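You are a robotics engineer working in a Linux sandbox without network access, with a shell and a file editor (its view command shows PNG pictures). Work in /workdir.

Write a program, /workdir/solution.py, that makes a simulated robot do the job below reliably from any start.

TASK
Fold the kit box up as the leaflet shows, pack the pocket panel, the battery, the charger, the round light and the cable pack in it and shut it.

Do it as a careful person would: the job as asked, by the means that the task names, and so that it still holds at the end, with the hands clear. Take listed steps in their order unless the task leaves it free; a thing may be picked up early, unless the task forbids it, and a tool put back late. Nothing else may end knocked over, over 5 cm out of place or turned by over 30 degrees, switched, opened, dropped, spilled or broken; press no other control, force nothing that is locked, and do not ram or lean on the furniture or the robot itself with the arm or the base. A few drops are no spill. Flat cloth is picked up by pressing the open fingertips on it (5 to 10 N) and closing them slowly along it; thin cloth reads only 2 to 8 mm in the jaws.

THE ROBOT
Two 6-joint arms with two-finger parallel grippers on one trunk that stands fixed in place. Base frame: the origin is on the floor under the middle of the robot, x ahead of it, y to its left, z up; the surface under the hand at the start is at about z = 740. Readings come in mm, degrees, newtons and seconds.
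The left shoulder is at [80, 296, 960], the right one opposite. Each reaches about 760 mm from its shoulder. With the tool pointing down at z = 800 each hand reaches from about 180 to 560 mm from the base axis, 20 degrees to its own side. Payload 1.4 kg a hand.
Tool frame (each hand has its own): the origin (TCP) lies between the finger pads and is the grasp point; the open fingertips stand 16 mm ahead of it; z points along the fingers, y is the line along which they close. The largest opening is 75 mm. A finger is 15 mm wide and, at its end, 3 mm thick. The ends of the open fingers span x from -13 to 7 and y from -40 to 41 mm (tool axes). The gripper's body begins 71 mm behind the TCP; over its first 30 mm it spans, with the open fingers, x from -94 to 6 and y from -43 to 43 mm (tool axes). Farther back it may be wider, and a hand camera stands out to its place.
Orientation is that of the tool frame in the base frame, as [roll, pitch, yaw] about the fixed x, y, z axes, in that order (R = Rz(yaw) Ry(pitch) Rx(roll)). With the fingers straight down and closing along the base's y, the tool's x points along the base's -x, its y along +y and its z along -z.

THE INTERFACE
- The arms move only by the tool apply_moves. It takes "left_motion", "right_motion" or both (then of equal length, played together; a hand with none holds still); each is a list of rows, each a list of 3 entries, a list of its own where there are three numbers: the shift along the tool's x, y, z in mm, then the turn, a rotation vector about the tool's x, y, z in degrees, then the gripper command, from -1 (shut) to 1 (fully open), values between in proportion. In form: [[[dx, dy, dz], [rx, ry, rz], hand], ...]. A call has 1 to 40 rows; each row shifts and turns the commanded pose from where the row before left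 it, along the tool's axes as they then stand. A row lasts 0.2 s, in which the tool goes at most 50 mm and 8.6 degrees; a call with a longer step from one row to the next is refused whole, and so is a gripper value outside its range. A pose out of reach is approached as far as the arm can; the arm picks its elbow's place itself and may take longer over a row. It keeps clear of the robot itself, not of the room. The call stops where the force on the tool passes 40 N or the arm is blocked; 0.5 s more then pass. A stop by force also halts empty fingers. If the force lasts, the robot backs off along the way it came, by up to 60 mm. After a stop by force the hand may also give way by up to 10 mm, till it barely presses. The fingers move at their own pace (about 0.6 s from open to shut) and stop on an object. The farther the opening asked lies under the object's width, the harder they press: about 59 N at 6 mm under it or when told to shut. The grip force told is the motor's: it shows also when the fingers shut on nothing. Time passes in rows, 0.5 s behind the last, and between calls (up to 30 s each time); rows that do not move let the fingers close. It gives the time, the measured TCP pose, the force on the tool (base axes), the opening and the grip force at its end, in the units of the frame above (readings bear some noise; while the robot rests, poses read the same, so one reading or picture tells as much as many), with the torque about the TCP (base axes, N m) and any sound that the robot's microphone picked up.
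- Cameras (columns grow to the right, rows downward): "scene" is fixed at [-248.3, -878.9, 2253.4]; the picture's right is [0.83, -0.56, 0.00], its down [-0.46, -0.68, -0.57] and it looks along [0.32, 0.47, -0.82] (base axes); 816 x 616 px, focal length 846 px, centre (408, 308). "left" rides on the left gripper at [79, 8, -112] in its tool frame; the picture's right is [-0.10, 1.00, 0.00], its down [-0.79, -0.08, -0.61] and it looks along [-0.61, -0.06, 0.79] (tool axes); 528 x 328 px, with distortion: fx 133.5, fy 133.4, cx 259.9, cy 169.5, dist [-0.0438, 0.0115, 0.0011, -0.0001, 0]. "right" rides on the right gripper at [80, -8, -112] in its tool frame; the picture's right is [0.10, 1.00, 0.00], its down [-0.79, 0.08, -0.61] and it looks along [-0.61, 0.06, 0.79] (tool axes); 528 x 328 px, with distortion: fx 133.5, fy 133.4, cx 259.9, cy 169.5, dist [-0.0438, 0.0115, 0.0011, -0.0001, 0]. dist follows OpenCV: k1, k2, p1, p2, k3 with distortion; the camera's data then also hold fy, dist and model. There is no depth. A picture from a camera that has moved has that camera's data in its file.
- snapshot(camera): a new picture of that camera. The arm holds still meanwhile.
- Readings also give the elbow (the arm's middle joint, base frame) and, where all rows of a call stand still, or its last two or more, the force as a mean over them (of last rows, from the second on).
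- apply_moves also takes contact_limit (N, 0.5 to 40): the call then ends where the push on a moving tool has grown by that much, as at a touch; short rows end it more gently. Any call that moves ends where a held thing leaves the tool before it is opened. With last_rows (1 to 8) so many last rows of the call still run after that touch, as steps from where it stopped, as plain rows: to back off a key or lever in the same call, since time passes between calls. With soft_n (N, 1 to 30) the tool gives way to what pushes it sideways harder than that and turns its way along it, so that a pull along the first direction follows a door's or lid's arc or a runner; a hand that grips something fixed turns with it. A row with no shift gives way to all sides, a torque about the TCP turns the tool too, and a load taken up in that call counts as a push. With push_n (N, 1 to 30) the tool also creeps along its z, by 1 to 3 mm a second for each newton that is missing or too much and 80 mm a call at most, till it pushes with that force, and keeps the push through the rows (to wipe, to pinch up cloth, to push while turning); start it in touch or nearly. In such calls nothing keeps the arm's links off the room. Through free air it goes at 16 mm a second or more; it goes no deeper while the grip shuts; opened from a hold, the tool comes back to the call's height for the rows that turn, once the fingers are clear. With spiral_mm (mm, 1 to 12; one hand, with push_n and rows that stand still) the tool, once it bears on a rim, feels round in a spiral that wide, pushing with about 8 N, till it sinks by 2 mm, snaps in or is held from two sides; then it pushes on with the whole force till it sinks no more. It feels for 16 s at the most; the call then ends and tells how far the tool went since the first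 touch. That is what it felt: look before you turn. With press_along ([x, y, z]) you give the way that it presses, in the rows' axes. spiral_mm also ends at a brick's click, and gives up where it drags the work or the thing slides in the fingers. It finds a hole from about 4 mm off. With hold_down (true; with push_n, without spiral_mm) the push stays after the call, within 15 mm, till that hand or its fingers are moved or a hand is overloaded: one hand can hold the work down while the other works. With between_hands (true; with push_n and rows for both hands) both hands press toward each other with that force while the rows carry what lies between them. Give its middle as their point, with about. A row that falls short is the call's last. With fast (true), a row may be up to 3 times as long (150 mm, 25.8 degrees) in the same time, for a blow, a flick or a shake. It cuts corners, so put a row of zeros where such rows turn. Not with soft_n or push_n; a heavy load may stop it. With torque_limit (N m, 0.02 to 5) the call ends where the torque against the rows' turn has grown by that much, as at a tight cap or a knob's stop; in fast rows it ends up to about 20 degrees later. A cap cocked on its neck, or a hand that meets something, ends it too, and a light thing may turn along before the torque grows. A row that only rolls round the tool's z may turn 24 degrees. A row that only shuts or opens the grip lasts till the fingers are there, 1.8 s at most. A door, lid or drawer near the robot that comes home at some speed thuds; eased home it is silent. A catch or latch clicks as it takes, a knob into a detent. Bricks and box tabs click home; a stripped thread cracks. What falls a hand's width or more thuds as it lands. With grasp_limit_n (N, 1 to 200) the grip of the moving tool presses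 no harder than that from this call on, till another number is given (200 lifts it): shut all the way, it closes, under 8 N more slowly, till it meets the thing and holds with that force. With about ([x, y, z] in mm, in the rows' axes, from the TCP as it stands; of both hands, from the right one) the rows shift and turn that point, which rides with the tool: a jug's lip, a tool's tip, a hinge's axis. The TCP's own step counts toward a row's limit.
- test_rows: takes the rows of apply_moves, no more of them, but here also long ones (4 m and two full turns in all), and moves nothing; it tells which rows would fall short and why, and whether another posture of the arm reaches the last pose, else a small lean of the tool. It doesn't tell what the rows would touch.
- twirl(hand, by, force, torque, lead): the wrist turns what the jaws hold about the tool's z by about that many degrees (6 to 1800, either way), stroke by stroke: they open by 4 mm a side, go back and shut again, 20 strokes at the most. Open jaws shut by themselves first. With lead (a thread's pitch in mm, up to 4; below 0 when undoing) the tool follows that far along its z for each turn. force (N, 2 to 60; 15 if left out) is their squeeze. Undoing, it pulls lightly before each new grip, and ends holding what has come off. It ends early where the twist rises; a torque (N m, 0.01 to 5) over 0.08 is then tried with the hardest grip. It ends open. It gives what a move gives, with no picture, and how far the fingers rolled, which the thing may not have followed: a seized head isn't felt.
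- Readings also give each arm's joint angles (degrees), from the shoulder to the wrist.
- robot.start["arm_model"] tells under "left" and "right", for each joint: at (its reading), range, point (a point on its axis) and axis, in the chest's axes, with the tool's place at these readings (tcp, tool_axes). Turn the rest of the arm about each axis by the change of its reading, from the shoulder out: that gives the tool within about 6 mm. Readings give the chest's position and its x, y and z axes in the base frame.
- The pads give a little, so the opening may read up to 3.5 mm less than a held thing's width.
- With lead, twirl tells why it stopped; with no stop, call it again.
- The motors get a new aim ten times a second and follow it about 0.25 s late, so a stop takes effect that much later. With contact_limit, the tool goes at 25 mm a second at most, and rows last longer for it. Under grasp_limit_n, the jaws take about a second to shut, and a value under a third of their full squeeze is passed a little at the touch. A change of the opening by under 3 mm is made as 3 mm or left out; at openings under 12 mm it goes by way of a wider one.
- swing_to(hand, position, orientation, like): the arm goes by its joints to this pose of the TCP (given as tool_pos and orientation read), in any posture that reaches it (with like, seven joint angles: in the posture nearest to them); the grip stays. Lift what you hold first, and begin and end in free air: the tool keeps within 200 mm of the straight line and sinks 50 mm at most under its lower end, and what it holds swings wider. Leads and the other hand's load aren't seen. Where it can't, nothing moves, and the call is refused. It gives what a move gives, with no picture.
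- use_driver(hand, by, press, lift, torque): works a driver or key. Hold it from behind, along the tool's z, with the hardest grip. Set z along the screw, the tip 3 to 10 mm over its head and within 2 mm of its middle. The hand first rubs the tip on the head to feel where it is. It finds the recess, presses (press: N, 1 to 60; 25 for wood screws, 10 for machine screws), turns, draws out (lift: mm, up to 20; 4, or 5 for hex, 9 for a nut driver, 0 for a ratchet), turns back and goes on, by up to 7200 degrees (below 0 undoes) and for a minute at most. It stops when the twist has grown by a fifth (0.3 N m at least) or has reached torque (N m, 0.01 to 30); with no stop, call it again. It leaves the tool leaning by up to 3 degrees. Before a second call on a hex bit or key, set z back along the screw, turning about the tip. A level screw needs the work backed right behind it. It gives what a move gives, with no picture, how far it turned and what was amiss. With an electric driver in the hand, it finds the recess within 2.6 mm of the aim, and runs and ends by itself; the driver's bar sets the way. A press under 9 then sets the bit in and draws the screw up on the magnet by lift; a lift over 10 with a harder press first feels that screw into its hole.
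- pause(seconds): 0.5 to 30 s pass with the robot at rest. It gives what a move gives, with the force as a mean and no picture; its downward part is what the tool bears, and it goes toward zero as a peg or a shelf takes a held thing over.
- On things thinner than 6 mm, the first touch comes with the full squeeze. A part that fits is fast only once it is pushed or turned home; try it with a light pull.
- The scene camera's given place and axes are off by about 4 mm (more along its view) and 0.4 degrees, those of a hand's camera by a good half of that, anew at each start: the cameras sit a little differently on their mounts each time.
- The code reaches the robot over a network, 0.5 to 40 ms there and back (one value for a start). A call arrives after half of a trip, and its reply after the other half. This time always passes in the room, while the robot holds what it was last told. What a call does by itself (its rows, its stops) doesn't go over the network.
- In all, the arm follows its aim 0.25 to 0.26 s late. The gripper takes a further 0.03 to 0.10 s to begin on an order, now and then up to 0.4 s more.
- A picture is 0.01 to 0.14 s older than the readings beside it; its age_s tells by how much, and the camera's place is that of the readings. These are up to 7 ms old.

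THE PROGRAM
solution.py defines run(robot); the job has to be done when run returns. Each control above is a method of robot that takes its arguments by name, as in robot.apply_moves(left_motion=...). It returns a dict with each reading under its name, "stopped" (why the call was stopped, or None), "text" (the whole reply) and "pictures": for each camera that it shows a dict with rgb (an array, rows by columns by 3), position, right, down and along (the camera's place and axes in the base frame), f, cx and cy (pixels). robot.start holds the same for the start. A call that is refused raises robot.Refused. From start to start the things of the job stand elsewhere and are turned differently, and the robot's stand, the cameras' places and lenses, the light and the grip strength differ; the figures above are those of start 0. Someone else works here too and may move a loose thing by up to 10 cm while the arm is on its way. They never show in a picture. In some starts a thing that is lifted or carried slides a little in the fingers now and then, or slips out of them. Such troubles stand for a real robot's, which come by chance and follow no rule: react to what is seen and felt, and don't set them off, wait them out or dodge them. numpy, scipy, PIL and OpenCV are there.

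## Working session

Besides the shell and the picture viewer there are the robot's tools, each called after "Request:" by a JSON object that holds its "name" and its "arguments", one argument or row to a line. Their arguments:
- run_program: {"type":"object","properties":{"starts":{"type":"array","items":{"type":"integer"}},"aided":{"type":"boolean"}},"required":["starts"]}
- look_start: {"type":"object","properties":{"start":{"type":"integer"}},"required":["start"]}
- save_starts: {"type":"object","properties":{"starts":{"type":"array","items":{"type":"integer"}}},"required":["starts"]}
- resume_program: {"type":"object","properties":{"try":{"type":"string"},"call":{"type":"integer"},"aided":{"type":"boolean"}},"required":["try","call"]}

Start 0 reads:
clock: 0.0
left_tool_pos: [319.5, 234.4, 951.7]
left_orientation: [179.6, 0.1, -180.0]
left_ft_force: [-0.4, 0.2, 0.1]
left_torque: [0.01, 0.03, 0.01]
left_grip_width: 75.0
left_finger_force: 0.1
left_joint angles: [12.5, 8.7, 0.0, 101.7, 69.6, 90.4, 12.5]
left_elbow: [118.0, 287.1, 1221.1]
right_tool_pos: [383.7, -432.1, 950.3]
right_orientation: [-179.4, 0.4, 179.9]
right_ft_force: [0.4, 0.8, 0.1]
right_torque: [-0.03, 0.03, -0.01]
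right_grip_width: 75.0
right_finger_force: 0.2
right_joint angles: [-19.6, 26.0, 0.0, 79.2, 74.2, 90.5, -19.5]
right_elbow: [188.0, -344.9, 1197.0]
chest position: [-0.0, -0.0, 960.1]
chest axes: [[1.0, 0.0004, 0.0], [-0.0004, 1.0, 0.0], [0.0, 0.0, 1.0]]
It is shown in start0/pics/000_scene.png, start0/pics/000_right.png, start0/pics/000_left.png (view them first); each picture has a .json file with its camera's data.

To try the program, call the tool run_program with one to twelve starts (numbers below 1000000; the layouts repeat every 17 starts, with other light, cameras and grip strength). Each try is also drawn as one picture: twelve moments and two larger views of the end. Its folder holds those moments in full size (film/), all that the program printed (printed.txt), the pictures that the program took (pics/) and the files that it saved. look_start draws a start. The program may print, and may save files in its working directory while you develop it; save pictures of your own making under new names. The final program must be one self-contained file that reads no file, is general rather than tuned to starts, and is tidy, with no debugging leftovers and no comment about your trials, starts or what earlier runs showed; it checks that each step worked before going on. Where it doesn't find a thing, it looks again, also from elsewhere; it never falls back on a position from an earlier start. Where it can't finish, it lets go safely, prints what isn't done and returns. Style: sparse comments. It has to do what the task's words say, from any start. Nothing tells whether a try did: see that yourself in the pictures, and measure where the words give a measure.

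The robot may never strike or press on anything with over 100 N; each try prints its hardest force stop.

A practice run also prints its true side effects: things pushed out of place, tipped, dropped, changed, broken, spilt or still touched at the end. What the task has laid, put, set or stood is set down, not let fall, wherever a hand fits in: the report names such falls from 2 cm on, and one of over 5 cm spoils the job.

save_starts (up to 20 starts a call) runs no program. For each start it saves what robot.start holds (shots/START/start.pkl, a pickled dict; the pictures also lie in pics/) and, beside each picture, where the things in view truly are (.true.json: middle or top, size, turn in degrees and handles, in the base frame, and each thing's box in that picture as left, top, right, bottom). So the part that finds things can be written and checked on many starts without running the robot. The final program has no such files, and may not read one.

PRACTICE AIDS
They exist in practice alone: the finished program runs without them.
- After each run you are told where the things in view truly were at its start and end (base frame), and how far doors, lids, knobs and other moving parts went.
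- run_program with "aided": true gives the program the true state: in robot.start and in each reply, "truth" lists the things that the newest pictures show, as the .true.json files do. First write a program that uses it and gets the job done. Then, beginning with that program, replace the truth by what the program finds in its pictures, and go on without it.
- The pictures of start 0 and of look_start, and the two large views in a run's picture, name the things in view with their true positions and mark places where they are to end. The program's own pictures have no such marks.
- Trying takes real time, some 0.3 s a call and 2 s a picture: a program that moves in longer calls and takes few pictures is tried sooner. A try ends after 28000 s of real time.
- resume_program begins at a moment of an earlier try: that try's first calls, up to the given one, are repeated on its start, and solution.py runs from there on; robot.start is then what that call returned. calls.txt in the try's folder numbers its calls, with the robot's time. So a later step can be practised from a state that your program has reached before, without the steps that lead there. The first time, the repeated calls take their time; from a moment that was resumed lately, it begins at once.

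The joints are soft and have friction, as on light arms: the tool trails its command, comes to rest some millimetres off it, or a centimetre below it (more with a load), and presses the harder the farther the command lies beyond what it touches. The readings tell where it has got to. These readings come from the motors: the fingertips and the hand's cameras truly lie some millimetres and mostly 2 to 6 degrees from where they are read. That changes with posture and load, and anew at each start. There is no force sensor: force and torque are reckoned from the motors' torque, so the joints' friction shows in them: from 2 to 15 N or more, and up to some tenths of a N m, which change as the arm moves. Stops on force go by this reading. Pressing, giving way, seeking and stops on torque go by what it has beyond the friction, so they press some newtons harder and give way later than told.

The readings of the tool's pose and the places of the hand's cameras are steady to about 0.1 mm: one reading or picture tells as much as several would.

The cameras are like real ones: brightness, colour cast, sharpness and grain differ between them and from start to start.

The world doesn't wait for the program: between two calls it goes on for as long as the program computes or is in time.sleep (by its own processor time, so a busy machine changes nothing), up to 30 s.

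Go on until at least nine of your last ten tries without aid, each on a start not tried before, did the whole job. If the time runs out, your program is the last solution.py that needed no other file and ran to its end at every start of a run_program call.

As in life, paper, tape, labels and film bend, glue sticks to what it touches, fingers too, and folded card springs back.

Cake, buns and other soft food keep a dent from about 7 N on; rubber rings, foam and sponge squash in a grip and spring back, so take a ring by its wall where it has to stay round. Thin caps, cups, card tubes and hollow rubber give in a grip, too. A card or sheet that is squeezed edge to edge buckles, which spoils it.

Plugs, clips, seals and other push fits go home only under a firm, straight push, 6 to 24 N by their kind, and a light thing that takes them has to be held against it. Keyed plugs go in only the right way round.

```bash
cd /workdir; ls -laR . | head -50; cat start0/pics/*.json; nproc; free -g; python3 -V; pip list 2>/dev/null
```

```text
.:
total 16
drwxr-xr-x  4 agent agent 4096 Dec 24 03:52 .
drwxr-xr-x 22 root  root  4096 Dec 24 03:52 ..
drwxr-xr-x  2 agent agent 4096 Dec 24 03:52 pics
drwxr-xr-x  3 agent agent 4096 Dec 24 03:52 start0

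./pics:
total 8
drwxr-xr-x 2 agent agent 4096 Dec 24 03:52 .
drwxr-xr-x 4 agent agent 4096 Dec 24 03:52 ..

./start0:
total 12
drwxr-xr-x 3 agent agent 4096 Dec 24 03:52 .
drwxr-xr-x 4 agent agent 4096 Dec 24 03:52 ..
drwxr-xr-x 2 agent agent 4096 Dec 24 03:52 pics

./start0/pics:
total 1180
drwxr-xr-x 2 agent agent   4096 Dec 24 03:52 .
drwxr-xr-x 3 agent agent   4096 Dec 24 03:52 ..
-rw-r--r-- 1 agent agent    276 Jan  1  1970 000_left.json
-rw-r--r-- 1 agent agent 277384 Jan  1  1970 000_left.png
-rw-r--r-- 1 agent agent    275 Jan  1  1970 000_right.json
-rw-r--r-- 1 agent agent 277263 Jan  1  1970 000_right.png
-rw-r--r-- 1 agent agent    196 Jan  1  1970 000_scene.json
-rw-r--r-- 1 agent agent 629194 Jan  1  1970 000_scene.png
{"position": [238.8, 241.4, 1063.6], "right": [0.0967, 0.9953, 0.0072], "down": [0.7876, -0.0809, 0.6108], "along": [0.6086, -0.0534, -0.7917], "f": 133.5, "cx": 259.9, "cy": 169.5, "fy": 133.4, "dist": [-0.0438, 0.0115, 0.0011, -0.0001, 0], "model": "radial", "age_s": 0.042}{"position": [303.3, -439.1, 1061.9], "right": [-0.0972, 0.9952, -0.012], "down": [0.7837, 0.084, 0.6154], "along": [0.6135, 0.0504, -0.7881], "f": 133.5, "cx": 259.9, "cy": 169.5, "fy": 133.4, "dist": [-0.0438, 0.0115, 0.0011, -0.0001, 0], "model": "radial", "age_s": 0.042}{"position": [-248.3, -878.9, 2253.4], "right": [0.8299, -0.558, 0.0], "down": [-0.4577, -0.6807, -0.572], "along": [0.3191, 0.4746, -0.8203], "f": 846.2, "cx": 408.0, "cy": 308.0, "age_s": 0.112}2
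               total        used        free      shared  buff/cache   available
Mem:               3           0           3           0           0           3
Swap:              0           0           0
Python 3.13.15
```

View /workdir/start0/pics/000_scene.png

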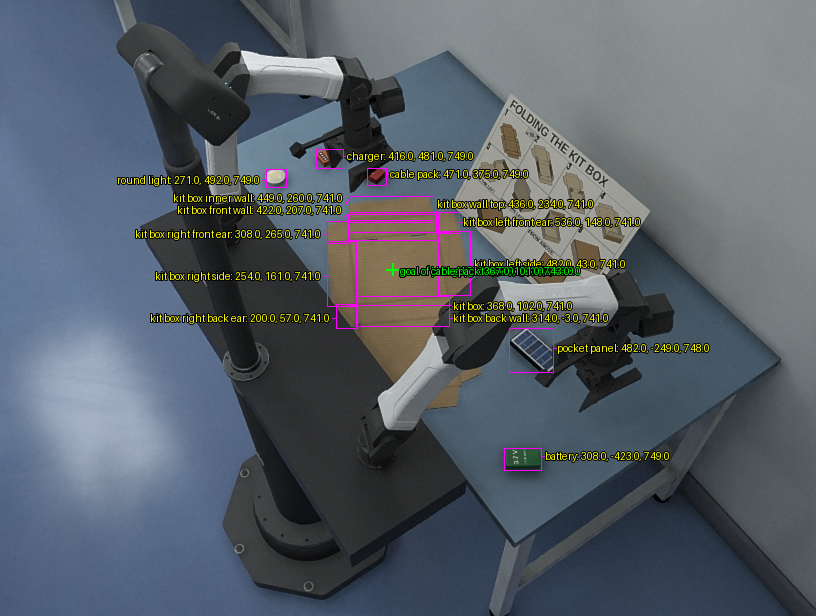

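View /workdir/start0/pics/000_right.png

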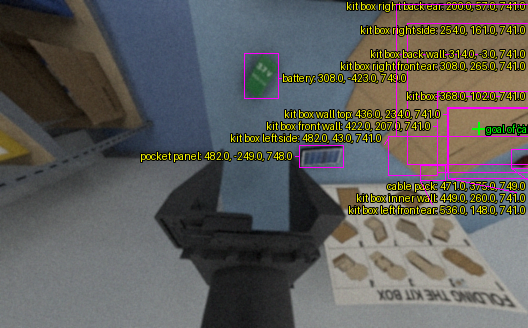

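View /workdir/start0/pics/000_left.png

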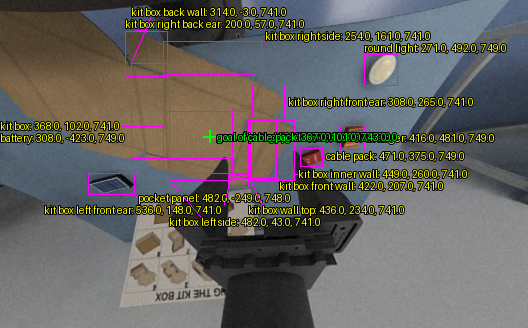

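Request:
{"name": "save_starts", "arguments": {
  "starts": [0,1,2,3,4,5,6,7,8,9,10,11,12,13,14,15,16]
}}

```text
shots/0: start.pkl, pics/000_scene.true.json, pics/000_right.true.json, pics/000_left.true.json
shots/1: start.pkl, pics/000_scene.true.json, pics/000_right.true.json, pics/000_left.true.json
shots/2: start.pkl, pics/000_scene.true.json, pics/000_right.true.json, pics/000_left.true.json
shots/3: start.pkl, pics/000_scene.true.json, pics/000_right.true.json, pics/000_left.true.json
shots/4: start.pkl, pics/000_scene.true.json, pics/000_right.true.json, pics/000_left.true.json
shots/5: start.pkl, pics/000_scene.true.json, pics/000_right.true.json, pics/000_left.true.json
shots/6: start.pkl, pics/000_scene.true.json, pics/000_right.true.json, pics/000_left.true.json
shots/7: start.pkl, pics/000_scene.true.json, pics/000_right.true.json, pics/000_left.true.json
shots/8: start.pkl, pics/000_scene.true.json, pics/000_right.true.json, pics/000_left.true.json
shots/9: start.pkl, pics/000_scene.true.json, pics/000_right.true.json, pics/000_left.true.json
shots/10: start.pkl, pics/000_scene.true.json, pics/000_right.true.json, pics/000_left.true.json
shots/11: start.pkl, pics/000_scene.true.json, pics/000_right.true.json, pics/000_left.true.json
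shots/12: start.pkl, pics/000_scene.true.json, pics/000_right.true.json, pics/000_left.true.json
shots/13: start.pkl, pics/000_scene.true.json, pics/000_right.true.json, pics/000_left.true.json
shots/14: start.pkl, pics/000_scene.true.json, pics/000_right.true.json, pics/000_left.true.json
shots/15: start.pkl, pics/000_scene.true.json, pics/000_right.true.json, pics/000_left.true.json
shots/16: start.pkl, pics/000_scene.true.json, pics/000_right.true.json, pics/000_left.true.json
```

```bash
cd /workdir; ls shots/0/pics; cat shots/0/pics/000_scene.true.json; python3 -c "
import pickle
s=pickle.load(open('shots/0/start.pkl','rb'))
for k,v in s.items():
    if k!='pictures': print(k,':',v)
for k,v in s['pictures'].items(): print(k,{a:(b if a!='rgb' else b.shape) for a,b in v.items()})
"; python3 -c "import cv2,scipy,numpy;print(cv2.__version__,scipy.__version__,numpy.__version__)"; python3 -c "import matplotlib"; python3 -c "import mujoco"; which gcc g++ cc
```

```text
000_left.json
000_left.png
000_left.true.json
000_right.json
000_right.png
000_right.true.json
000_scene.json
000_scene.png
000_scene.true.json
{"time_s": 0.0, "things": [{"name": "kit box", "centre": [368.0, 102.0, 741.0], "size": [203.0, 183.0, 3.0], "yaw": 153.0, "tilt": 0, "foot_top_z": [740.0, 743.0], "box": [349, 232, 449, 305]}, {"name": "pocket panel", "centre": [482.0, -249.0, 748.0], "size": [52.0, 110.0, 16.0], "yaw": -173.0, "tilt": 0, "foot_top_z": [740.0, 756.0], "box": [509, 328, 553, 372]}, {"name": "kit box inside", "top": [367.0, 101.0, 743.0], "size": [176.0, 146.0], "yaw": 153.0}, {"name": "battery", "centre": [308.0, -423.0, 749.0], "size": [38.0, 68.0, 19.0], "yaw": 58.0, "tilt": 0, "foot_top_z": [740.0, 759.0], "box": [504, 448, 541, 470]}, {"name": "charger", "centre": [416.0, 481.0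, 749.0], "size": [40.0, 56.0, 18.0], "yaw": -90.0, "tilt": 0, "foot_top_z": [740.0, 758.0], "box": [316, 149, 343, 168]}, {"name": "round light", "centre": [271.0, 492.0, 749.0], "size": [48.0, 48.0, 18.0], "yaw": -163.0, "tilt": 0, "foot_top_z": [740.0, 758.0], "box": [266, 169, 286, 187]}, {"name": "cable pack", "centre": [471.0, 375.0, 749.0], "size": [36.0, 60.0, 18.0], "yaw": 19.0, "tilt": 0, "foot_top_z": [740.0, 758.0], "box": [367, 168, 386, 185]}, {"name": "kit box right front ear", "centre": [308.0, 265.0, 741.0], "handles": [[322.0, 284.0, 741.0]], "moves": "turns", "axis": [0.89, -0.46, 0.0], "pivot": [294.0, 240.0, 741.0], "now": -0.0, "shut_open": [90.0, 0.0], "box": [327, 221, 348, 243]}, {"name": "kit box right side", "centre": [254.0, 161.0, 741.0], "moves": "turns", "axis": [0.46, 0.89, 0.0], "pivot": [278.0, 149.0, 741.0], "now": 0.0, "shut_open": [90.0, 0.0], "box": [327, 241, 356, 306]}, {"name": "kit box front wall", "centre": [422.0, 207.0, 741.0], "moves": "turns", "axis": [0.89, -0.46, 0.0], "pivot": [410.0, 184.0, 741.0], "now": -0.0, "shut_open": [90.0, 0.0], "box": [348, 214, 438, 240]}, {"name": "kit box wall top", "centre": [436.0, 234.0, 741.0], "moves": "turns", "axis": [0.89, -0.46, 0.0], "pivot": [434.0, 231.0, 741.0], "now": -0.0, "shut_open": [90.0, 0.0], "box": [349, 212, 433, 222]}, {"name": "kit box inner wall", "centre": [449.0, 260.0, 741.0], "handles": [[458.0, 276.0, 741.0]], "moves": "turns", "axis": [0.89, -0.46, 0.0], "pivot": [438.0, 237.0, 741.0], "now": -0.0, "shut_open": [90.0, 0.0], "box": [349, 196, 433, 220]}, {"name": "kit box right back ear", "centre": [200.0, 57.0, 741.0], "handles": [[194.0, 34.0, 741.0]], "moves": "turns", "axis": [-0.89, 0.46, 0.0], "pivot": [213.0, 83.0, 741.0], "now": 0.0, "shut_open": [90.0,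 0.0], "box": [336, 304, 357, 328]}, {"name": "kit box left front ear", "centre": [536.0, 148.0, 741.0], "handles": [[537.0, 173.0, 741.0]], "moves": "turns", "axis": [0.89, -0.46, 0.0], "pivot": [523.0, 121.0, 741.0], "now": -0.0, "shut_open": [90.0, 0.0], "box": [436, 212, 459, 233]}, {"name": "kit box back wall", "centre": [314.0, -3.0, 741.0], "moves": "turns", "axis": [-0.89, 0.46, 0.0], "pivot": [326.0, 21.0, 741.0], "now": -0.0, "shut_open": [90.0, 0.0], "box": [356, 296, 449, 326]}, {"name": "kit box left side", "centre": [482.0, 43.0, 741.0], "moves": "turns", "axis": [-0.46, -0.89, 0.0], "pivot": [458.0, 56.0, 741.0], "now": 0.0, "shut_open": [90.0, 0.0], "box": [438, 231, 470, 295]}]}stopped : None
text : clock: 0.0
left_tool_pos: [319.5, 234.4, 951.7]
left_orientation: [179.6, 0.1, -180.0]
left_ft_force: [-0.4, 0.2, 0.1]
left_torque: [0.01, 0.03, 0.01]
left_grip_width: 75.0
left_finger_force: 0.1
left_joint angles: [12.5, 8.7, 0.0, 101.7, 69.6, 90.4, 12.5]
left_elbow: [118.0, 287.1, 1221.1]
right_tool_pos: [383.7, -432.1, 950.3]
right_orientation: [-179.4, 0.4, 179.9]
right_ft_force: [0.4, 0.8, 0.1]
right_torque: [-0.03, 0.03, -0.01]
right_grip_width: 75.0
right_finger_force: 0.2
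right_joint angles: [-19.6, 26.0, 0.0, 79.2, 74.2, 90.5, -19.5]
right_elbow: [188.0, -344.9, 1197.0]
chest position: [-0.0, -0.0, 960.1]
chest axes: [[1.0, 0.0004, 0.0], [-0.0004, 1.0, 0.0], [0.0, 0.0, 1.0]]
clock : 0.0
left_tool_pos : [319.5, 234.4, 951.7]
left_orientation : [179.6, 0.1, -180.0]
left_ft_force : [-0.4, 0.2, 0.1]
left_torque : [0.01, 0.03, 0.01]
left_grip_width : 75.0
left_finger_force : 0.1
left_joint angles : [12.5, 8.7, 0.0, 101.7, 69.6, 90.4, 12.5]
left_elbow : [118.0, 287.1, 1221.1]
right_tool_pos : [383.7, -432.1, 950.3]
right_orientation : [-179.4, 0.4, 179.9]
right_ft_force : [0.4, 0.8, 0.1]
right_torque : [-0.03, 0.03, -0.01]
right_grip_width : 75.0
right_finger_force : 0.2
right_joint angles : [-19.6, 26.0, 0.0, 79.2, 74.2, 90.5, -19.5]
right_elbow : [188.0, -344.9, 1197.0]
chest position : [-0.0, -0.0, 960.1]
chest axes : [[1.0, 0.0004, 0.0], [-0.0004, 1.0, 0.0], [0.0, 0.0, 1.0]]
arm_model : {'left': {'at': [12.49, 8.71, 0.0, 101.66, 69.64, 90.45, 12.45], 'range': [[-148.0, 173.0], [-88.0, 118.0], [0.0, 0.0], [2.0, 175.0], [-88.0, 88.0], [2.0, 178.0], [-118.0, 118.0]], 'point': [[60.0, 300.0, -40.9], [79.5, 295.7, 0.0], [79.5, 295.7, 0.0], [118.6, 287.0, 261.0], [363.2, 232.8, 231.9], [401.8, 224.3, 157.9], [363.2, 233.1, 122.6]], 'axis': [[0.0, 0.0, -1.0], [0.2162, 0.9764, 0.0], [0.0, 0.0, 0.0], [0.2162, 0.9764, 0.0], [0.2162, 0.9764, 0.0], [0.9764, -0.2162, -0.0002], [-0.0015, -0.0076, 1.0]], 'slides': [False, False, False, False, False, False, False], 'tcp': [319.4, 234.2, -8.4], 'tool_axes': [[-1.0, 0.0006, -0.0015], [0.0006, 1.0, 0.0076], [0.0015, 0.0076, -1.0]]}, 'right': {'at': [-19.58, 26.03, 0.0, 79.16, 74.2, 90.46, -19.49], 'range': [[-148.0, 173.0], [-88.0, 118.0], [0.0, 0.0], [2.0, 175.0], [-88.0, 88.0], [2.0, 178.0], [-118.0, 118.0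]], 'point': [[60.0, -300.0, -40.9], [78.9, -306.7, 0.0], [78.9, -306.7, 0.0], [188.0, -345.5, 237.2], [425.6, -430.0, 230.9], [463.5, -443.6, 157.4], [426.6, -430.7, 121.7]], 'axis': [[0.0, 0.0, 1.0], [0.3352, 0.9422, 0.0], [0.0, 0.0, 0.0], [0.3352, 0.9422, 0.0], [0.3352, 0.9422, 0.0], [-0.9421, 0.3352, -0.0106], [0.0073, -0.0111, -0.9999]], 'slides': [False, False, False, False, False, False, False], 'tcp': [383.5, -432.1, -9.7], 'tool_axes': [[-1.0, 0.0016, -0.0073], [0.0017, 0.9999, -0.0111], [0.0073, -0.0111, -0.9999]]}}
scene {'position': array([-248.3, -878.9, 2253.4]), 'right': array([ 0.8299, -0.558 ,  0.    ]), 'down': array([-0.4577, -0.6807, -0.572 ]), 'along': array([ 0.3191,  0.4746, -0.8203]), 'f': 846.2, 'cx': 408.0, 'cy': 308.0, 'age_s': 0.112, 'rgb': (616, 816, 3)}
right {'position': array([ 303.3, -439.1, 1061.9]), 'right': array([-0.0972,  0.9952, -0.012 ]), 'down': array([0.7837, 0.084 , 0.6154]), 'along': array([ 0.6135,  0.0504, -0.7881]), 'f': 133.5, 'cx': 259.9, 'cy': 169.5, 'fy': 133.4, 'dist': array([-0.0438,  0.0115,  0.0011, -0.0001,  0.    ]), 'model': 'radial', 'age_s': 0.042, 'rgb': (328, 528, 3)}
left {'position': array([ 238.8,  241.4, 1063.6]), 'right': array([0.0967, 0.9953, 0.0072]), 'down': array([ 0.7876, -0.0809,  0.6108]), 'along': array([ 0.6086, -0.0534, -0.7917]), 'f': 133.5, 'cx': 259.9, 'cy': 169.5, 'fy': 133.4, 'dist': array([-0.0438,  0.0115,  0.0011, -0.0001,  0.    ]), 'model': 'radial', 'age_s': 0.042, 'rgb': (328, 528, 3)}
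4.12.0 1.16.1 2.3.5Traceback (most recent call last):
  File "<string>", line 1, in <module>
    import matplotlib
ModuleNotFoundError: No module named 'matplotlib'
which: no gcc in (/usr/local/sbin:/usr/local/bin:/usr/sbin:/usr/bin:/sbin:/bin)
which: no g++ in (/usr/local/sbin:/usr/local/bin:/usr/sbin:/usr/bin:/sbin:/bin)
which: no cc in (/usr/local/sbin:/usr/local/bin:/usr/sbin:/usr/bin:/sbin:/bin)
```

View /workdir/shots/0/pics/000_scene.png

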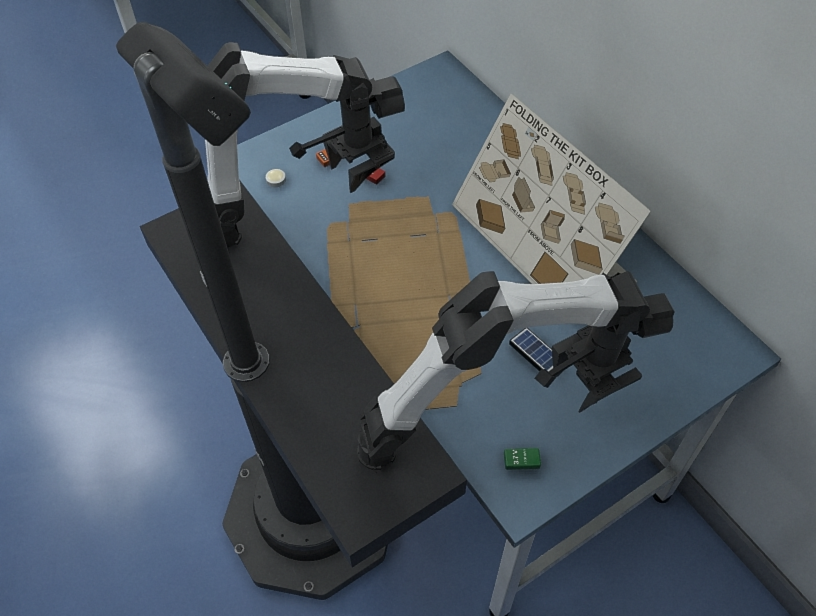

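```bash
cd /workdir; mkdir -p tmp; cat > tmp/a.py <<'E'
import json,pickle,cv2,numpy as np
ims=[]
for s in range(17):
    T={}
    for c in ['scene','left','right']:
        for t in json.load(open(f'shots/{s}/pics/000_{c}.true.json'))['things']: T[t['name']]=t
    st=pickle.load(open(f'shots/{s}/start.pkl','rb'))
    print(s,st['left_tool_pos'],st['right_tool_pos'],st['pictures']['scene']['position'],st['pictures']['scene']['f'],st['chest position'])
    for n in ['kit box','kit box inside','pocket panel','battery','charger','round light','cable pack']:
        t=T.get(n)
        if t: print('   ',n,t.get('centre',t.get('top')),t['size'],t['yaw'],t.get('foot_top_z'))
    print('   ',[n[8:] for n in T if n.startswith('kit box ')],[n for n in T if not n.startswith('kit box')])
    ims.append(cv2.imread(f'shots/{s}/pics/000_scene.png'))
for k in range(0,16,4):
    cv2.imwrite(f'tmp/m{k//4}.png',np.vstack([np.hstack(ims[k+1:k+3]),np.hstack(ims[k+3:k+5])]))
E
python3 tmp/a.py
```

```text
0 [319.5, 234.4, 951.7] [383.7, -432.1, 950.3] [-248.3 -878.9 2253.4] 846.2 [-0.0, -0.0, 960.1]
    kit box [368.0, 102.0, 741.0] [203.0, 183.0, 3.0] 153.0 [740.0, 743.0]
    kit box inside [367.0, 101.0, 743.0] [176.0, 146.0] 153.0 None
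    pocket panel [482.0, -249.0, 748.0] [52.0, 110.0, 16.0] -173.0 [740.0, 756.0]
    battery [308.0, -423.0, 749.0] [38.0, 68.0, 19.0] 58.0 [740.0, 759.0]
    charger [416.0, 481.0, 749.0] [40.0, 56.0, 18.0] -90.0 [740.0, 758.0]
    round light [271.0, 492.0, 749.0] [48.0, 48.0, 18.0] -163.0 [740.0, 758.0]
    cable pack [471.0, 375.0, 749.0] [36.0, 60.0, 18.0] 19.0 [740.0, 758.0]
    ['inside', 'right front ear', 'right side', 'front wall', 'wall top', 'inner wall', 'right back ear', 'left front ear', 'back wall', 'left side'] ['pocket panel', 'battery', 'charger', 'round light', 'cable pack']
1 [300.4, 554.3, 953.4] [349.2, -491.1, 951.0] [ 112.2   58.4 1863.3] 615.2 [-0.0, 0.2, 960.0]
    kit box [459.0, 45.0, 741.0] [203.0, 183.0, 3.0] 162.0 [740.0, 743.0]
    kit box inside [459.0, 43.0, 743.0] [176.0, 146.0] 162.0 None
    pocket panel [685.0, -296.0, 748.0] [52.0, 110.0, 16.0] -27.0 [740.0, 756.0]
    battery [478.0, -503.0, 749.0] [38.0, 68.0, 19.0] 75.0 [740.0, 759.0]
    charger [672.0, 298.0, 749.0] [40.0, 56.0, 18.0] 32.0 [740.0, 758.0]
    round light [517.0, 392.0, 749.0] [48.0, 48.0, 18.0] 165.0 [740.0, 758.0]
    cable pack [565.0, 468.0, 749.0] [36.0, 60.0, 18.0] 86.0 [740.0, 758.0]
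    ['inside', 'lid flap', 'left lid wing', 'lid', 'right front ear', 'right lid wing', 'inner wall'] ['pocket panel', 'battery', 'charger', 'round light', 'cable pack']
2 [349.2, 245.8, 951.7] [271.8, -34.2, 951.9] [ 165.8 -102.7 1866.3] 770.1 [0.1, -0.1, 960.1]
    kit box [449.0, 128.0, 741.0] [203.0, 183.0, 3.0] -172.0 [740.0, 743.0]
    kit box inside [449.0, 126.0, 743.0] [176.0, 146.0] -172.0 None
    pocket panel [702.0, -288.0, 748.0] [52.0, 110.0, 16.0] 114.0 [740.0, 756.0]
    battery [467.0, -313.0, 749.0] [38.0, 68.0, 19.0] 8.0 [740.0, 759.0]
    charger [601.0, 472.0, 749.0] [40.0, 56.0, 18.0] 151.0 [740.0, 758.0]
    round light [467.0, 512.0, 749.0] [48.0, 48.0, 18.0] 149.0 [740.0, 758.0]
    cable pack [373.0, 399.0, 749.0] [36.0, 60.0, 18.0] -176.0 [740.0, 758.0]
    ['inside', 'right front ear', 'right back ear', 'front wall', 'wall top', 'inner wall', 'right lid wing', 'right side', 'back wall', 'left front ear'] ['pocket panel', 'battery', 'charger', 'round light', 'cable pack']
3 [332.2, 218.0, 990.7] [289.2, -422.6, 950.7] [  96.7 -111.9 2171.9] 846.2 [0.1, 0.1, 960.1]
    kit box [418.0, 99.0, 741.0] [203.0, 183.0, 3.0] 176.0 [740.0, 743.0]
    kit box inside [418.0, 97.0, 743.0] [176.0, 146.0] 176.0 None
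    pocket panel [614.0, -240.0, 748.0] [52.0, 110.0, 16.0] 37.0 [740.0, 756.0]
    battery [360.0, -354.0, 749.0] [38.0, 68.0, 19.0] -117.0 [740.0, 759.0]
    charger [642.0, 182.0, 749.0] [40.0, 56.0, 18.0] -112.0 [740.0, 758.0]
    round light [500.0, 467.0, 749.0] [48.0, 48.0, 18.0] 55.0 [740.0, 758.0]
    cable pack [312.0, 369.0, 749.0] [36.0, 60.0, 18.0] -174.0 [740.0, 758.0]
    ['inside', 'right front ear', 'front wall', 'wall top', 'inner wall', 'right side', 'lid flap', 'left front ear', 'right back ear', 'left side'] ['pocket panel', 'battery', 'charger', 'round light', 'cable pack']
4 [261.1, 464.3, 1023.4] [347.7, -186.7, 951.8] [ 122.9  564.3 1690.4] 716.6 [-0.0, -0.1, 960.0]
    kit box [428.0, -20.0, 741.0] [203.0, 183.0, 3.0] -172.0 [740.0, 743.0]
    kit box inside [428.0, -22.0, 743.0] [176.0, 146.0] -172.0 None
    pocket panel [430.0, -478.0, 748.0] [52.0, 110.0, 16.0] -140.0 [740.0, 756.0]
    battery [280.0, -438.0, 749.0] [38.0, 68.0, 19.0] -90.0 [740.0, 759.0]
    charger [295.0, 359.0, 749.0] [40.0, 56.0, 18.0] -55.0 [740.0, 758.0]
    round light [485.0, 368.0, 749.0] [48.0, 48.0, 18.0] 6.0 [740.0, 758.0]
    cable pack [512.0, 265.0, 749.0] [36.0, 60.0, 18.0] 176.0 [740.0, 758.0]
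    ['inside', 'right back ear', 'right lid wing', 'back wall', 'lid', 'right side', 'lid flap', 'left back ear', 'left lid wing', 'right front ear'] ['pocket panel', 'battery', 'charger', 'round light', 'cable pack']
5 [361.5, 158.6, 952.9] [262.4, -456.6, 1005.1] [ -326.3 -1064.6  1664.5] 846.2 [0.1, -0.0, 959.9]
    kit box [312.0, -6.0, 741.0] [203.0, 183.0, 3.0] -177.0 [740.0, 743.0]
    kit box inside [312.0, -8.0, 743.0] [176.0, 146.0] -177.0 None
    pocket panel [521.0, -407.0, 748.0] [52.0, 110.0, 16.0] -94.0 [740.0, 756.0]
    battery [523.0, -518.0, 749.0] [38.0, 68.0, 19.0] -165.0 [740.0, 759.0]
    charger [212.0, 313.0, 749.0] [40.0, 56.0, 18.0] -4.0 [740.0, 758.0]
    round light [395.0, 323.0, 749.0] [48.0, 48.0, 18.0] -27.0 [740.0, 758.0]
    cable pack [289.0, 366.0, 749.0] [36.0, 60.0, 18.0] -3.0 [740.0, 758.0]
    ['inside', 'wall top', 'inner wall', 'front wall', 'left front ear', 'left side', 'right front ear', 'lid flap', 'right side', 'right lid wing'] ['pocket panel', 'battery', 'charger', 'round light', 'cable pack']
6 [321.5, 90.4, 952.7] [249.4, -476.2, 1010.7] [  189.4 -1081.7  1810.3] 846.2 [-0.2, -0.0, 959.9]
    kit box [327.0, -120.0, 741.0] [203.0, 183.0, 3.0] -2.0 [740.0, 743.0]
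    kit box inside [327.0, -118.0, 743.0] [176.0, 146.0] -2.0 None
    pocket panel [537.0, -484.0, 748.0] [52.0, 110.0, 16.0] -35.0 [740.0, 756.0]
    battery [361.0, -492.0, 749.0] [38.0, 68.0, 19.0] -75.0 [740.0, 759.0]
    charger [435.0, 366.0, 749.0] [40.0, 56.0, 18.0] 145.0 [740.0, 758.0]
    round light [265.0, 299.0, 749.0] [48.0, 48.0, 18.0] -45.0 [740.0, 758.0]
    cable pack [332.0, 369.0, 749.0] [36.0, 60.0, 18.0] -83.0 [740.0, 758.0]
    ['inside', 'lid', 'back wall', 'left lid wing', 'lid flap', 'right lid wing', 'left back ear', 'right back ear', 'left side', 'inner wall'] ['pocket panel', 'battery', 'charger', 'round light', 'cable pack']
7 [294.7, 559.1, 952.0] [280.7, -432.9, 986.8] [  69.1  262.7 1897.8] 689.1 [0.1, 0.1, 960.2]
    kit box [473.0, 50.0, 741.0] [203.0, 183.0, 3.0] 179.0 [740.0, 743.0]
    kit box inside [473.0, 48.0, 743.0] [176.0, 146.0] 179.0 None
    pocket panel [641.0, -398.0, 748.0] [52.0, 110.0, 16.0] 122.0 [740.0, 756.0]
    battery [412.0, -359.0, 749.0] [38.0, 68.0, 19.0] -60.0 [740.0, 759.0]
    charger [467.0, 505.0, 749.0] [40.0, 56.0, 18.0] 126.0 [740.0, 758.0]
    round light [622.0, 303.0, 749.0] [48.0, 48.0, 18.0] -10.0 [740.0, 758.0]
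    cable pack [352.0, 330.0, 749.0] [36.0, 60.0, 18.0] -107.0 [740.0, 758.0]
    ['inside', 'lid flap', 'right lid wing', 'lid', 'inner wall', 'right front ear', 'right back ear'] ['pocket panel', 'battery', 'charger', 'round light', 'cable pack']
8 [337.0, 205.7, 951.8] [370.8, -457.3, 950.8] [  53.1  -20.8 1796.4] 846.2 [-0.1, -0.1, 959.8]
    kit box [371.0, 74.0, 741.0] [203.0, 183.0, 3.0] 168.0 [740.0, 743.0]
    kit box inside [371.0, 72.0, 743.0] [176.0, 146.0] 168.0 None
    pocket panel [553.0, -254.0, 748.0] [52.0, 110.0, 16.0] 26.0 [740.0, 756.0]
    battery [245.0, -333.0, 749.0] [38.0, 68.0, 19.0] -162.0 [740.0, 759.0]
    charger [391.0, 332.0, 749.0] [40.0, 56.0, 18.0] 163.0 [740.0, 758.0]
    round light [312.0, 352.0, 749.0] [48.0, 48.0, 18.0] 153.0 [740.0, 758.0]
    cable pack [539.0, 414.0, 749.0] [36.0, 60.0, 18.0] 32.0 [740.0, 758.0]
    ['inside', 'front wall', 'right front ear', 'wall top', 'inner wall', 'right side', 'left front ear', 'lid flap', 'left side', 'back wall'] ['pocket panel', 'battery', 'charger', 'round light', 'cable pack']
9 [227.2, 500.5, 1020.2] [287.9, -422.7, 950.4] [ 112.1  -26.1 2215.5] 846.2 [-0.0, -0.0, 959.9]
    kit box [510.0, 133.0, 741.0] [203.0, 183.0, 3.0] -176.0 [740.0, 743.0]
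    kit box inside [510.0, 131.0, 743.0] [176.0, 146.0] -176.0 None
    pocket panel [695.0, -396.0, 748.0] [52.0, 110.0, 16.0] -93.0 [740.0, 756.0]
    battery [415.0, -338.0, 749.0] [38.0, 68.0, 19.0] 56.0 [740.0, 759.0]
    charger [569.0, 448.0, 749.0] [40.0, 56.0, 18.0] -167.0 [740.0, 758.0]
    round light [387.0, 381.0, 749.0] [48.0, 48.0, 18.0] 154.0 [740.0, 758.0]
    cable pack [665.0, 337.0, 749.0] [36.0, 60.0, 18.0] -94.0 [740.0, 758.0]
    ['inside', 'lid flap', 'right lid wing', 'right front ear', 'inner wall', 'wall top', 'lid'] ['pocket panel', 'battery', 'charger', 'round light', 'cable pack']
10 [250.1, 111.3, 1021.0] [322.4, -534.5, 953.3] [ 117.7 -290.9 1914.1] 740.4 [0.1, -0.1, 959.9]
    kit box [369.0, -11.0, 741.0] [203.0, 183.0, 3.0] -167.0 [740.0, 743.0]
    kit box inside [369.0, -13.0, 743.0] [176.0, 146.0] -167.0 None
    pocket panel [444.0, -465.0, 748.0] [52.0, 110.0, 16.0] 156.0 [740.0, 756.0]
    battery [269.0, -525.0, 749.0] [38.0, 68.0, 19.0] 149.0 [740.0, 759.0]
    charger [210.0, 394.0, 749.0] [40.0, 56.0, 18.0] 18.0 [740.0, 758.0]
    round light [394.0, 300.0, 749.0] [48.0, 48.0, 18.0] -176.0 [740.0, 758.0]
    cable pack [274.0, 253.0, 749.0] [36.0, 60.0, 18.0] -124.0 [740.0, 758.0]
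    ['inside', 'right front ear', 'wall top', 'front wall', 'inner wall', 'lid flap', 'right side', 'right lid wing', 'left front ear', 'lid'] ['pocket panel', 'battery', 'charger', 'round light', 'cable pack']
11 [303.5, 552.4, 952.4] [314.5, -112.1, 976.2] [ 164.8    4.4 1918.7] 654.5 [0.0, -0.1, 960.1]
    kit box [477.0, 65.0, 741.0] [203.0, 183.0, 3.0] -172.0 [740.0, 743.0]
    kit box inside [477.0, 63.0, 743.0] [176.0, 146.0] -172.0 None
    pocket panel [514.0, -450.0, 748.0] [52.0, 110.0, 16.0] 162.0 [740.0, 756.0]
    battery [386.0, -375.0, 749.0] [38.0, 68.0, 19.0] 91.0 [740.0, 759.0]
    charger [662.0, 310.0, 749.0] [40.0, 56.0, 18.0] 40.0 [740.0, 758.0]
    round light [575.0, 333.0, 749.0] [48.0, 48.0, 18.0] -20.0 [740.0, 758.0]
    cable pack [337.0, 395.0, 749.0] [36.0, 60.0, 18.0] 148.0 [740.0, 758.0]
    ['inside', 'right back ear', 'right lid wing', 'right side', 'back wall', 'lid', 'lid flap', 'right front ear', 'left lid wing', 'left back ear'] ['pocket panel', 'battery', 'charger', 'round light', 'cable pack']
12 [302.7, 254.1, 951.6] [299.0, -398.3, 949.3] [ 100.  -187.7 1846.3] 584.6 [0.1, 0.1, 960.0]
    kit box [412.0, 143.0, 741.0] [203.0, 183.0, 3.0] -178.0 [740.0, 743.0]
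    kit box inside [413.0, 141.0, 743.0] [176.0, 146.0] -178.0 None
    pocket panel [402.0, -459.0, 748.0] [52.0, 110.0, 16.0] 92.0 [740.0, 756.0]
    battery [360.0, -338.0, 749.0] [38.0, 68.0, 19.0] -9.0 [740.0, 759.0]
    charger [332.0, 403.0, 749.0] [40.0, 56.0, 18.0] 103.0 [740.0, 758.0]
    round light [311.0, 508.0, 749.0] [48.0, 48.0, 18.0] 156.0 [740.0, 758.0]
    cable pack [667.0, 451.0, 749.0] [36.0, 60.0, 18.0] -42.0 [740.0, 758.0]
    ['inside', 'right front ear', 'front wall', 'wall top', 'right side', 'inner wall', 'left front ear', 'right back ear', 'lid flap', 'back wall'] ['pocket panel', 'battery', 'charger', 'round light', 'cable pack']
13 [303.5, 137.0, 986.2] [267.6, -53.7, 951.7] [ 413.   788.7 1451.3] 678.7 [0.0, -0.0, 960.0]
    kit box [500.0, 67.0, 741.0] [203.0, 183.0, 3.0] 172.0 [740.0, 743.0]
    kit box inside [500.0, 65.0, 743.0] [176.0, 146.0] 172.0 None
    pocket panel [602.0, -424.0, 748.0] [52.0, 110.0, 16.0] 95.0 [740.0, 756.0]
    battery [470.0, -425.0, 749.0] [38.0, 68.0, 19.0] -147.0 [740.0, 759.0]
    charger [350.0, 321.0, 749.0] [40.0, 56.0, 18.0] -130.0 [740.0, 758.0]
    round light [443.0, 339.0, 749.0] [48.0, 48.0, 18.0] 95.0 [740.0, 758.0]
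    cable pack [547.0, 397.0, 749.0] [36.0, 60.0, 18.0] -67.0 [740.0, 758.0]
    ['inside', 'right back ear', 'right lid wing', 'right side', 'right front ear', 'back wall', 'lid', 'front wall', 'wall top', 'inner wall'] ['pocket panel', 'battery', 'charger', 'round light', 'cable pack']
14 [360.4, 163.3, 951.6] [345.4, -501.5, 951.8] [ 217.9  -57.5 1864.9] 708.0 [-0.2, -0.2, 960.1]
    kit box [443.0, 36.0, 741.0] [203.0, 183.0, 3.0] 146.0 [740.0, 743.0]
    kit box inside [442.0, 34.0, 743.0] [176.0, 146.0] 146.0 None
    pocket panel [530.0, -412.0, 748.0] [52.0, 110.0, 16.0] 94.0 [740.0, 756.0]
    battery [319.0, -409.0, 749.0] [38.0, 68.0, 19.0] -70.0 [740.0, 759.0]
    charger [325.0, 328.0, 749.0] [40.0, 56.0, 18.0] -120.0 [740.0, 758.0]
    round light [556.0, 411.0, 749.0] [48.0, 48.0, 18.0] -175.0 [740.0, 758.0]
    cable pack [603.0, 285.0, 749.0] [36.0, 60.0, 18.0] 142.0 [740.0, 758.0]
    ['inside', 'right front ear', 'right side', 'front wall', 'wall top', 'right back ear', 'inner wall', 'back wall', 'lid flap', 'left front ear'] ['pocket panel', 'battery', 'charger', 'round light', 'cable pack']
15 [344.6, 329.2, 951.6] [299.9, -395.4, 950.9] [ 115.4   16.2 1932.1] 763.2 [0.1, 0.0, 960.0]
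    kit box [354.0, 116.0, 741.0] [203.0, 183.0, 3.0] -160.0 [740.0, 743.0]
    kit box inside [354.0, 114.0, 743.0] [176.0, 146.0] -160.0 None
    pocket panel [488.0, -418.0, 748.0] [52.0, 110.0, 16.0] -6.0 [740.0, 756.0]
    battery [263.0, -311.0, 749.0] [38.0, 68.0, 19.0] -91.0 [740.0, 759.0]
    charger [535.0, 372.0, 749.0] [40.0, 56.0, 18.0] 143.0 [740.0, 758.0]
    round light [242.0, 524.0, 749.0] [48.0, 48.0, 18.0] -114.0 [740.0, 758.0]
    cable pack [245.0, 368.0, 749.0] [36.0, 60.0, 18.0] -149.0 [740.0, 758.0]
    ['inside', 'inner wall', 'wall top', 'front wall', 'left front ear', 'right front ear', 'left side', 'right lid wing', 'lid flap', 'right side'] ['pocket panel', 'battery', 'charger', 'round light', 'cable pack']
16 [270.5, 454.2, 991.5] [251.4, -470.7, 981.3] [ 144.3  119.3 1887.2] 656.3 [-0.0, 0.0, 960.1]
    kit box [407.0, -53.0, 741.0] [203.0, 183.0, 3.0] -178.0 [740.0, 743.0]
    kit box inside [407.0, -55.0, 743.0] [176.0, 146.0] -178.0 None
    pocket panel [635.0, -478.0, 748.0] [52.0, 110.0, 16.0] 166.0 [740.0, 756.0]
    battery [439.0, -460.0, 749.0] [38.0, 68.0, 19.0] 153.0 [740.0, 759.0]
    charger [588.0, 388.0, 749.0] [40.0, 56.0, 18.0] 43.0 [740.0, 758.0]
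    round light [572.0, 290.0, 749.0] [48.0, 48.0, 18.0] -117.0 [740.0, 758.0]
    cable pack [468.0, 235.0, 749.0] [36.0, 60.0, 18.0] 63.0 [740.0, 758.0]
    ['inside', 'right lid wing', 'lid flap', 'lid', 'right back ear', 'back wall', 'left lid wing', 'inner wall'] ['pocket panel', 'battery', 'charger', 'round light', 'cable pack']
```

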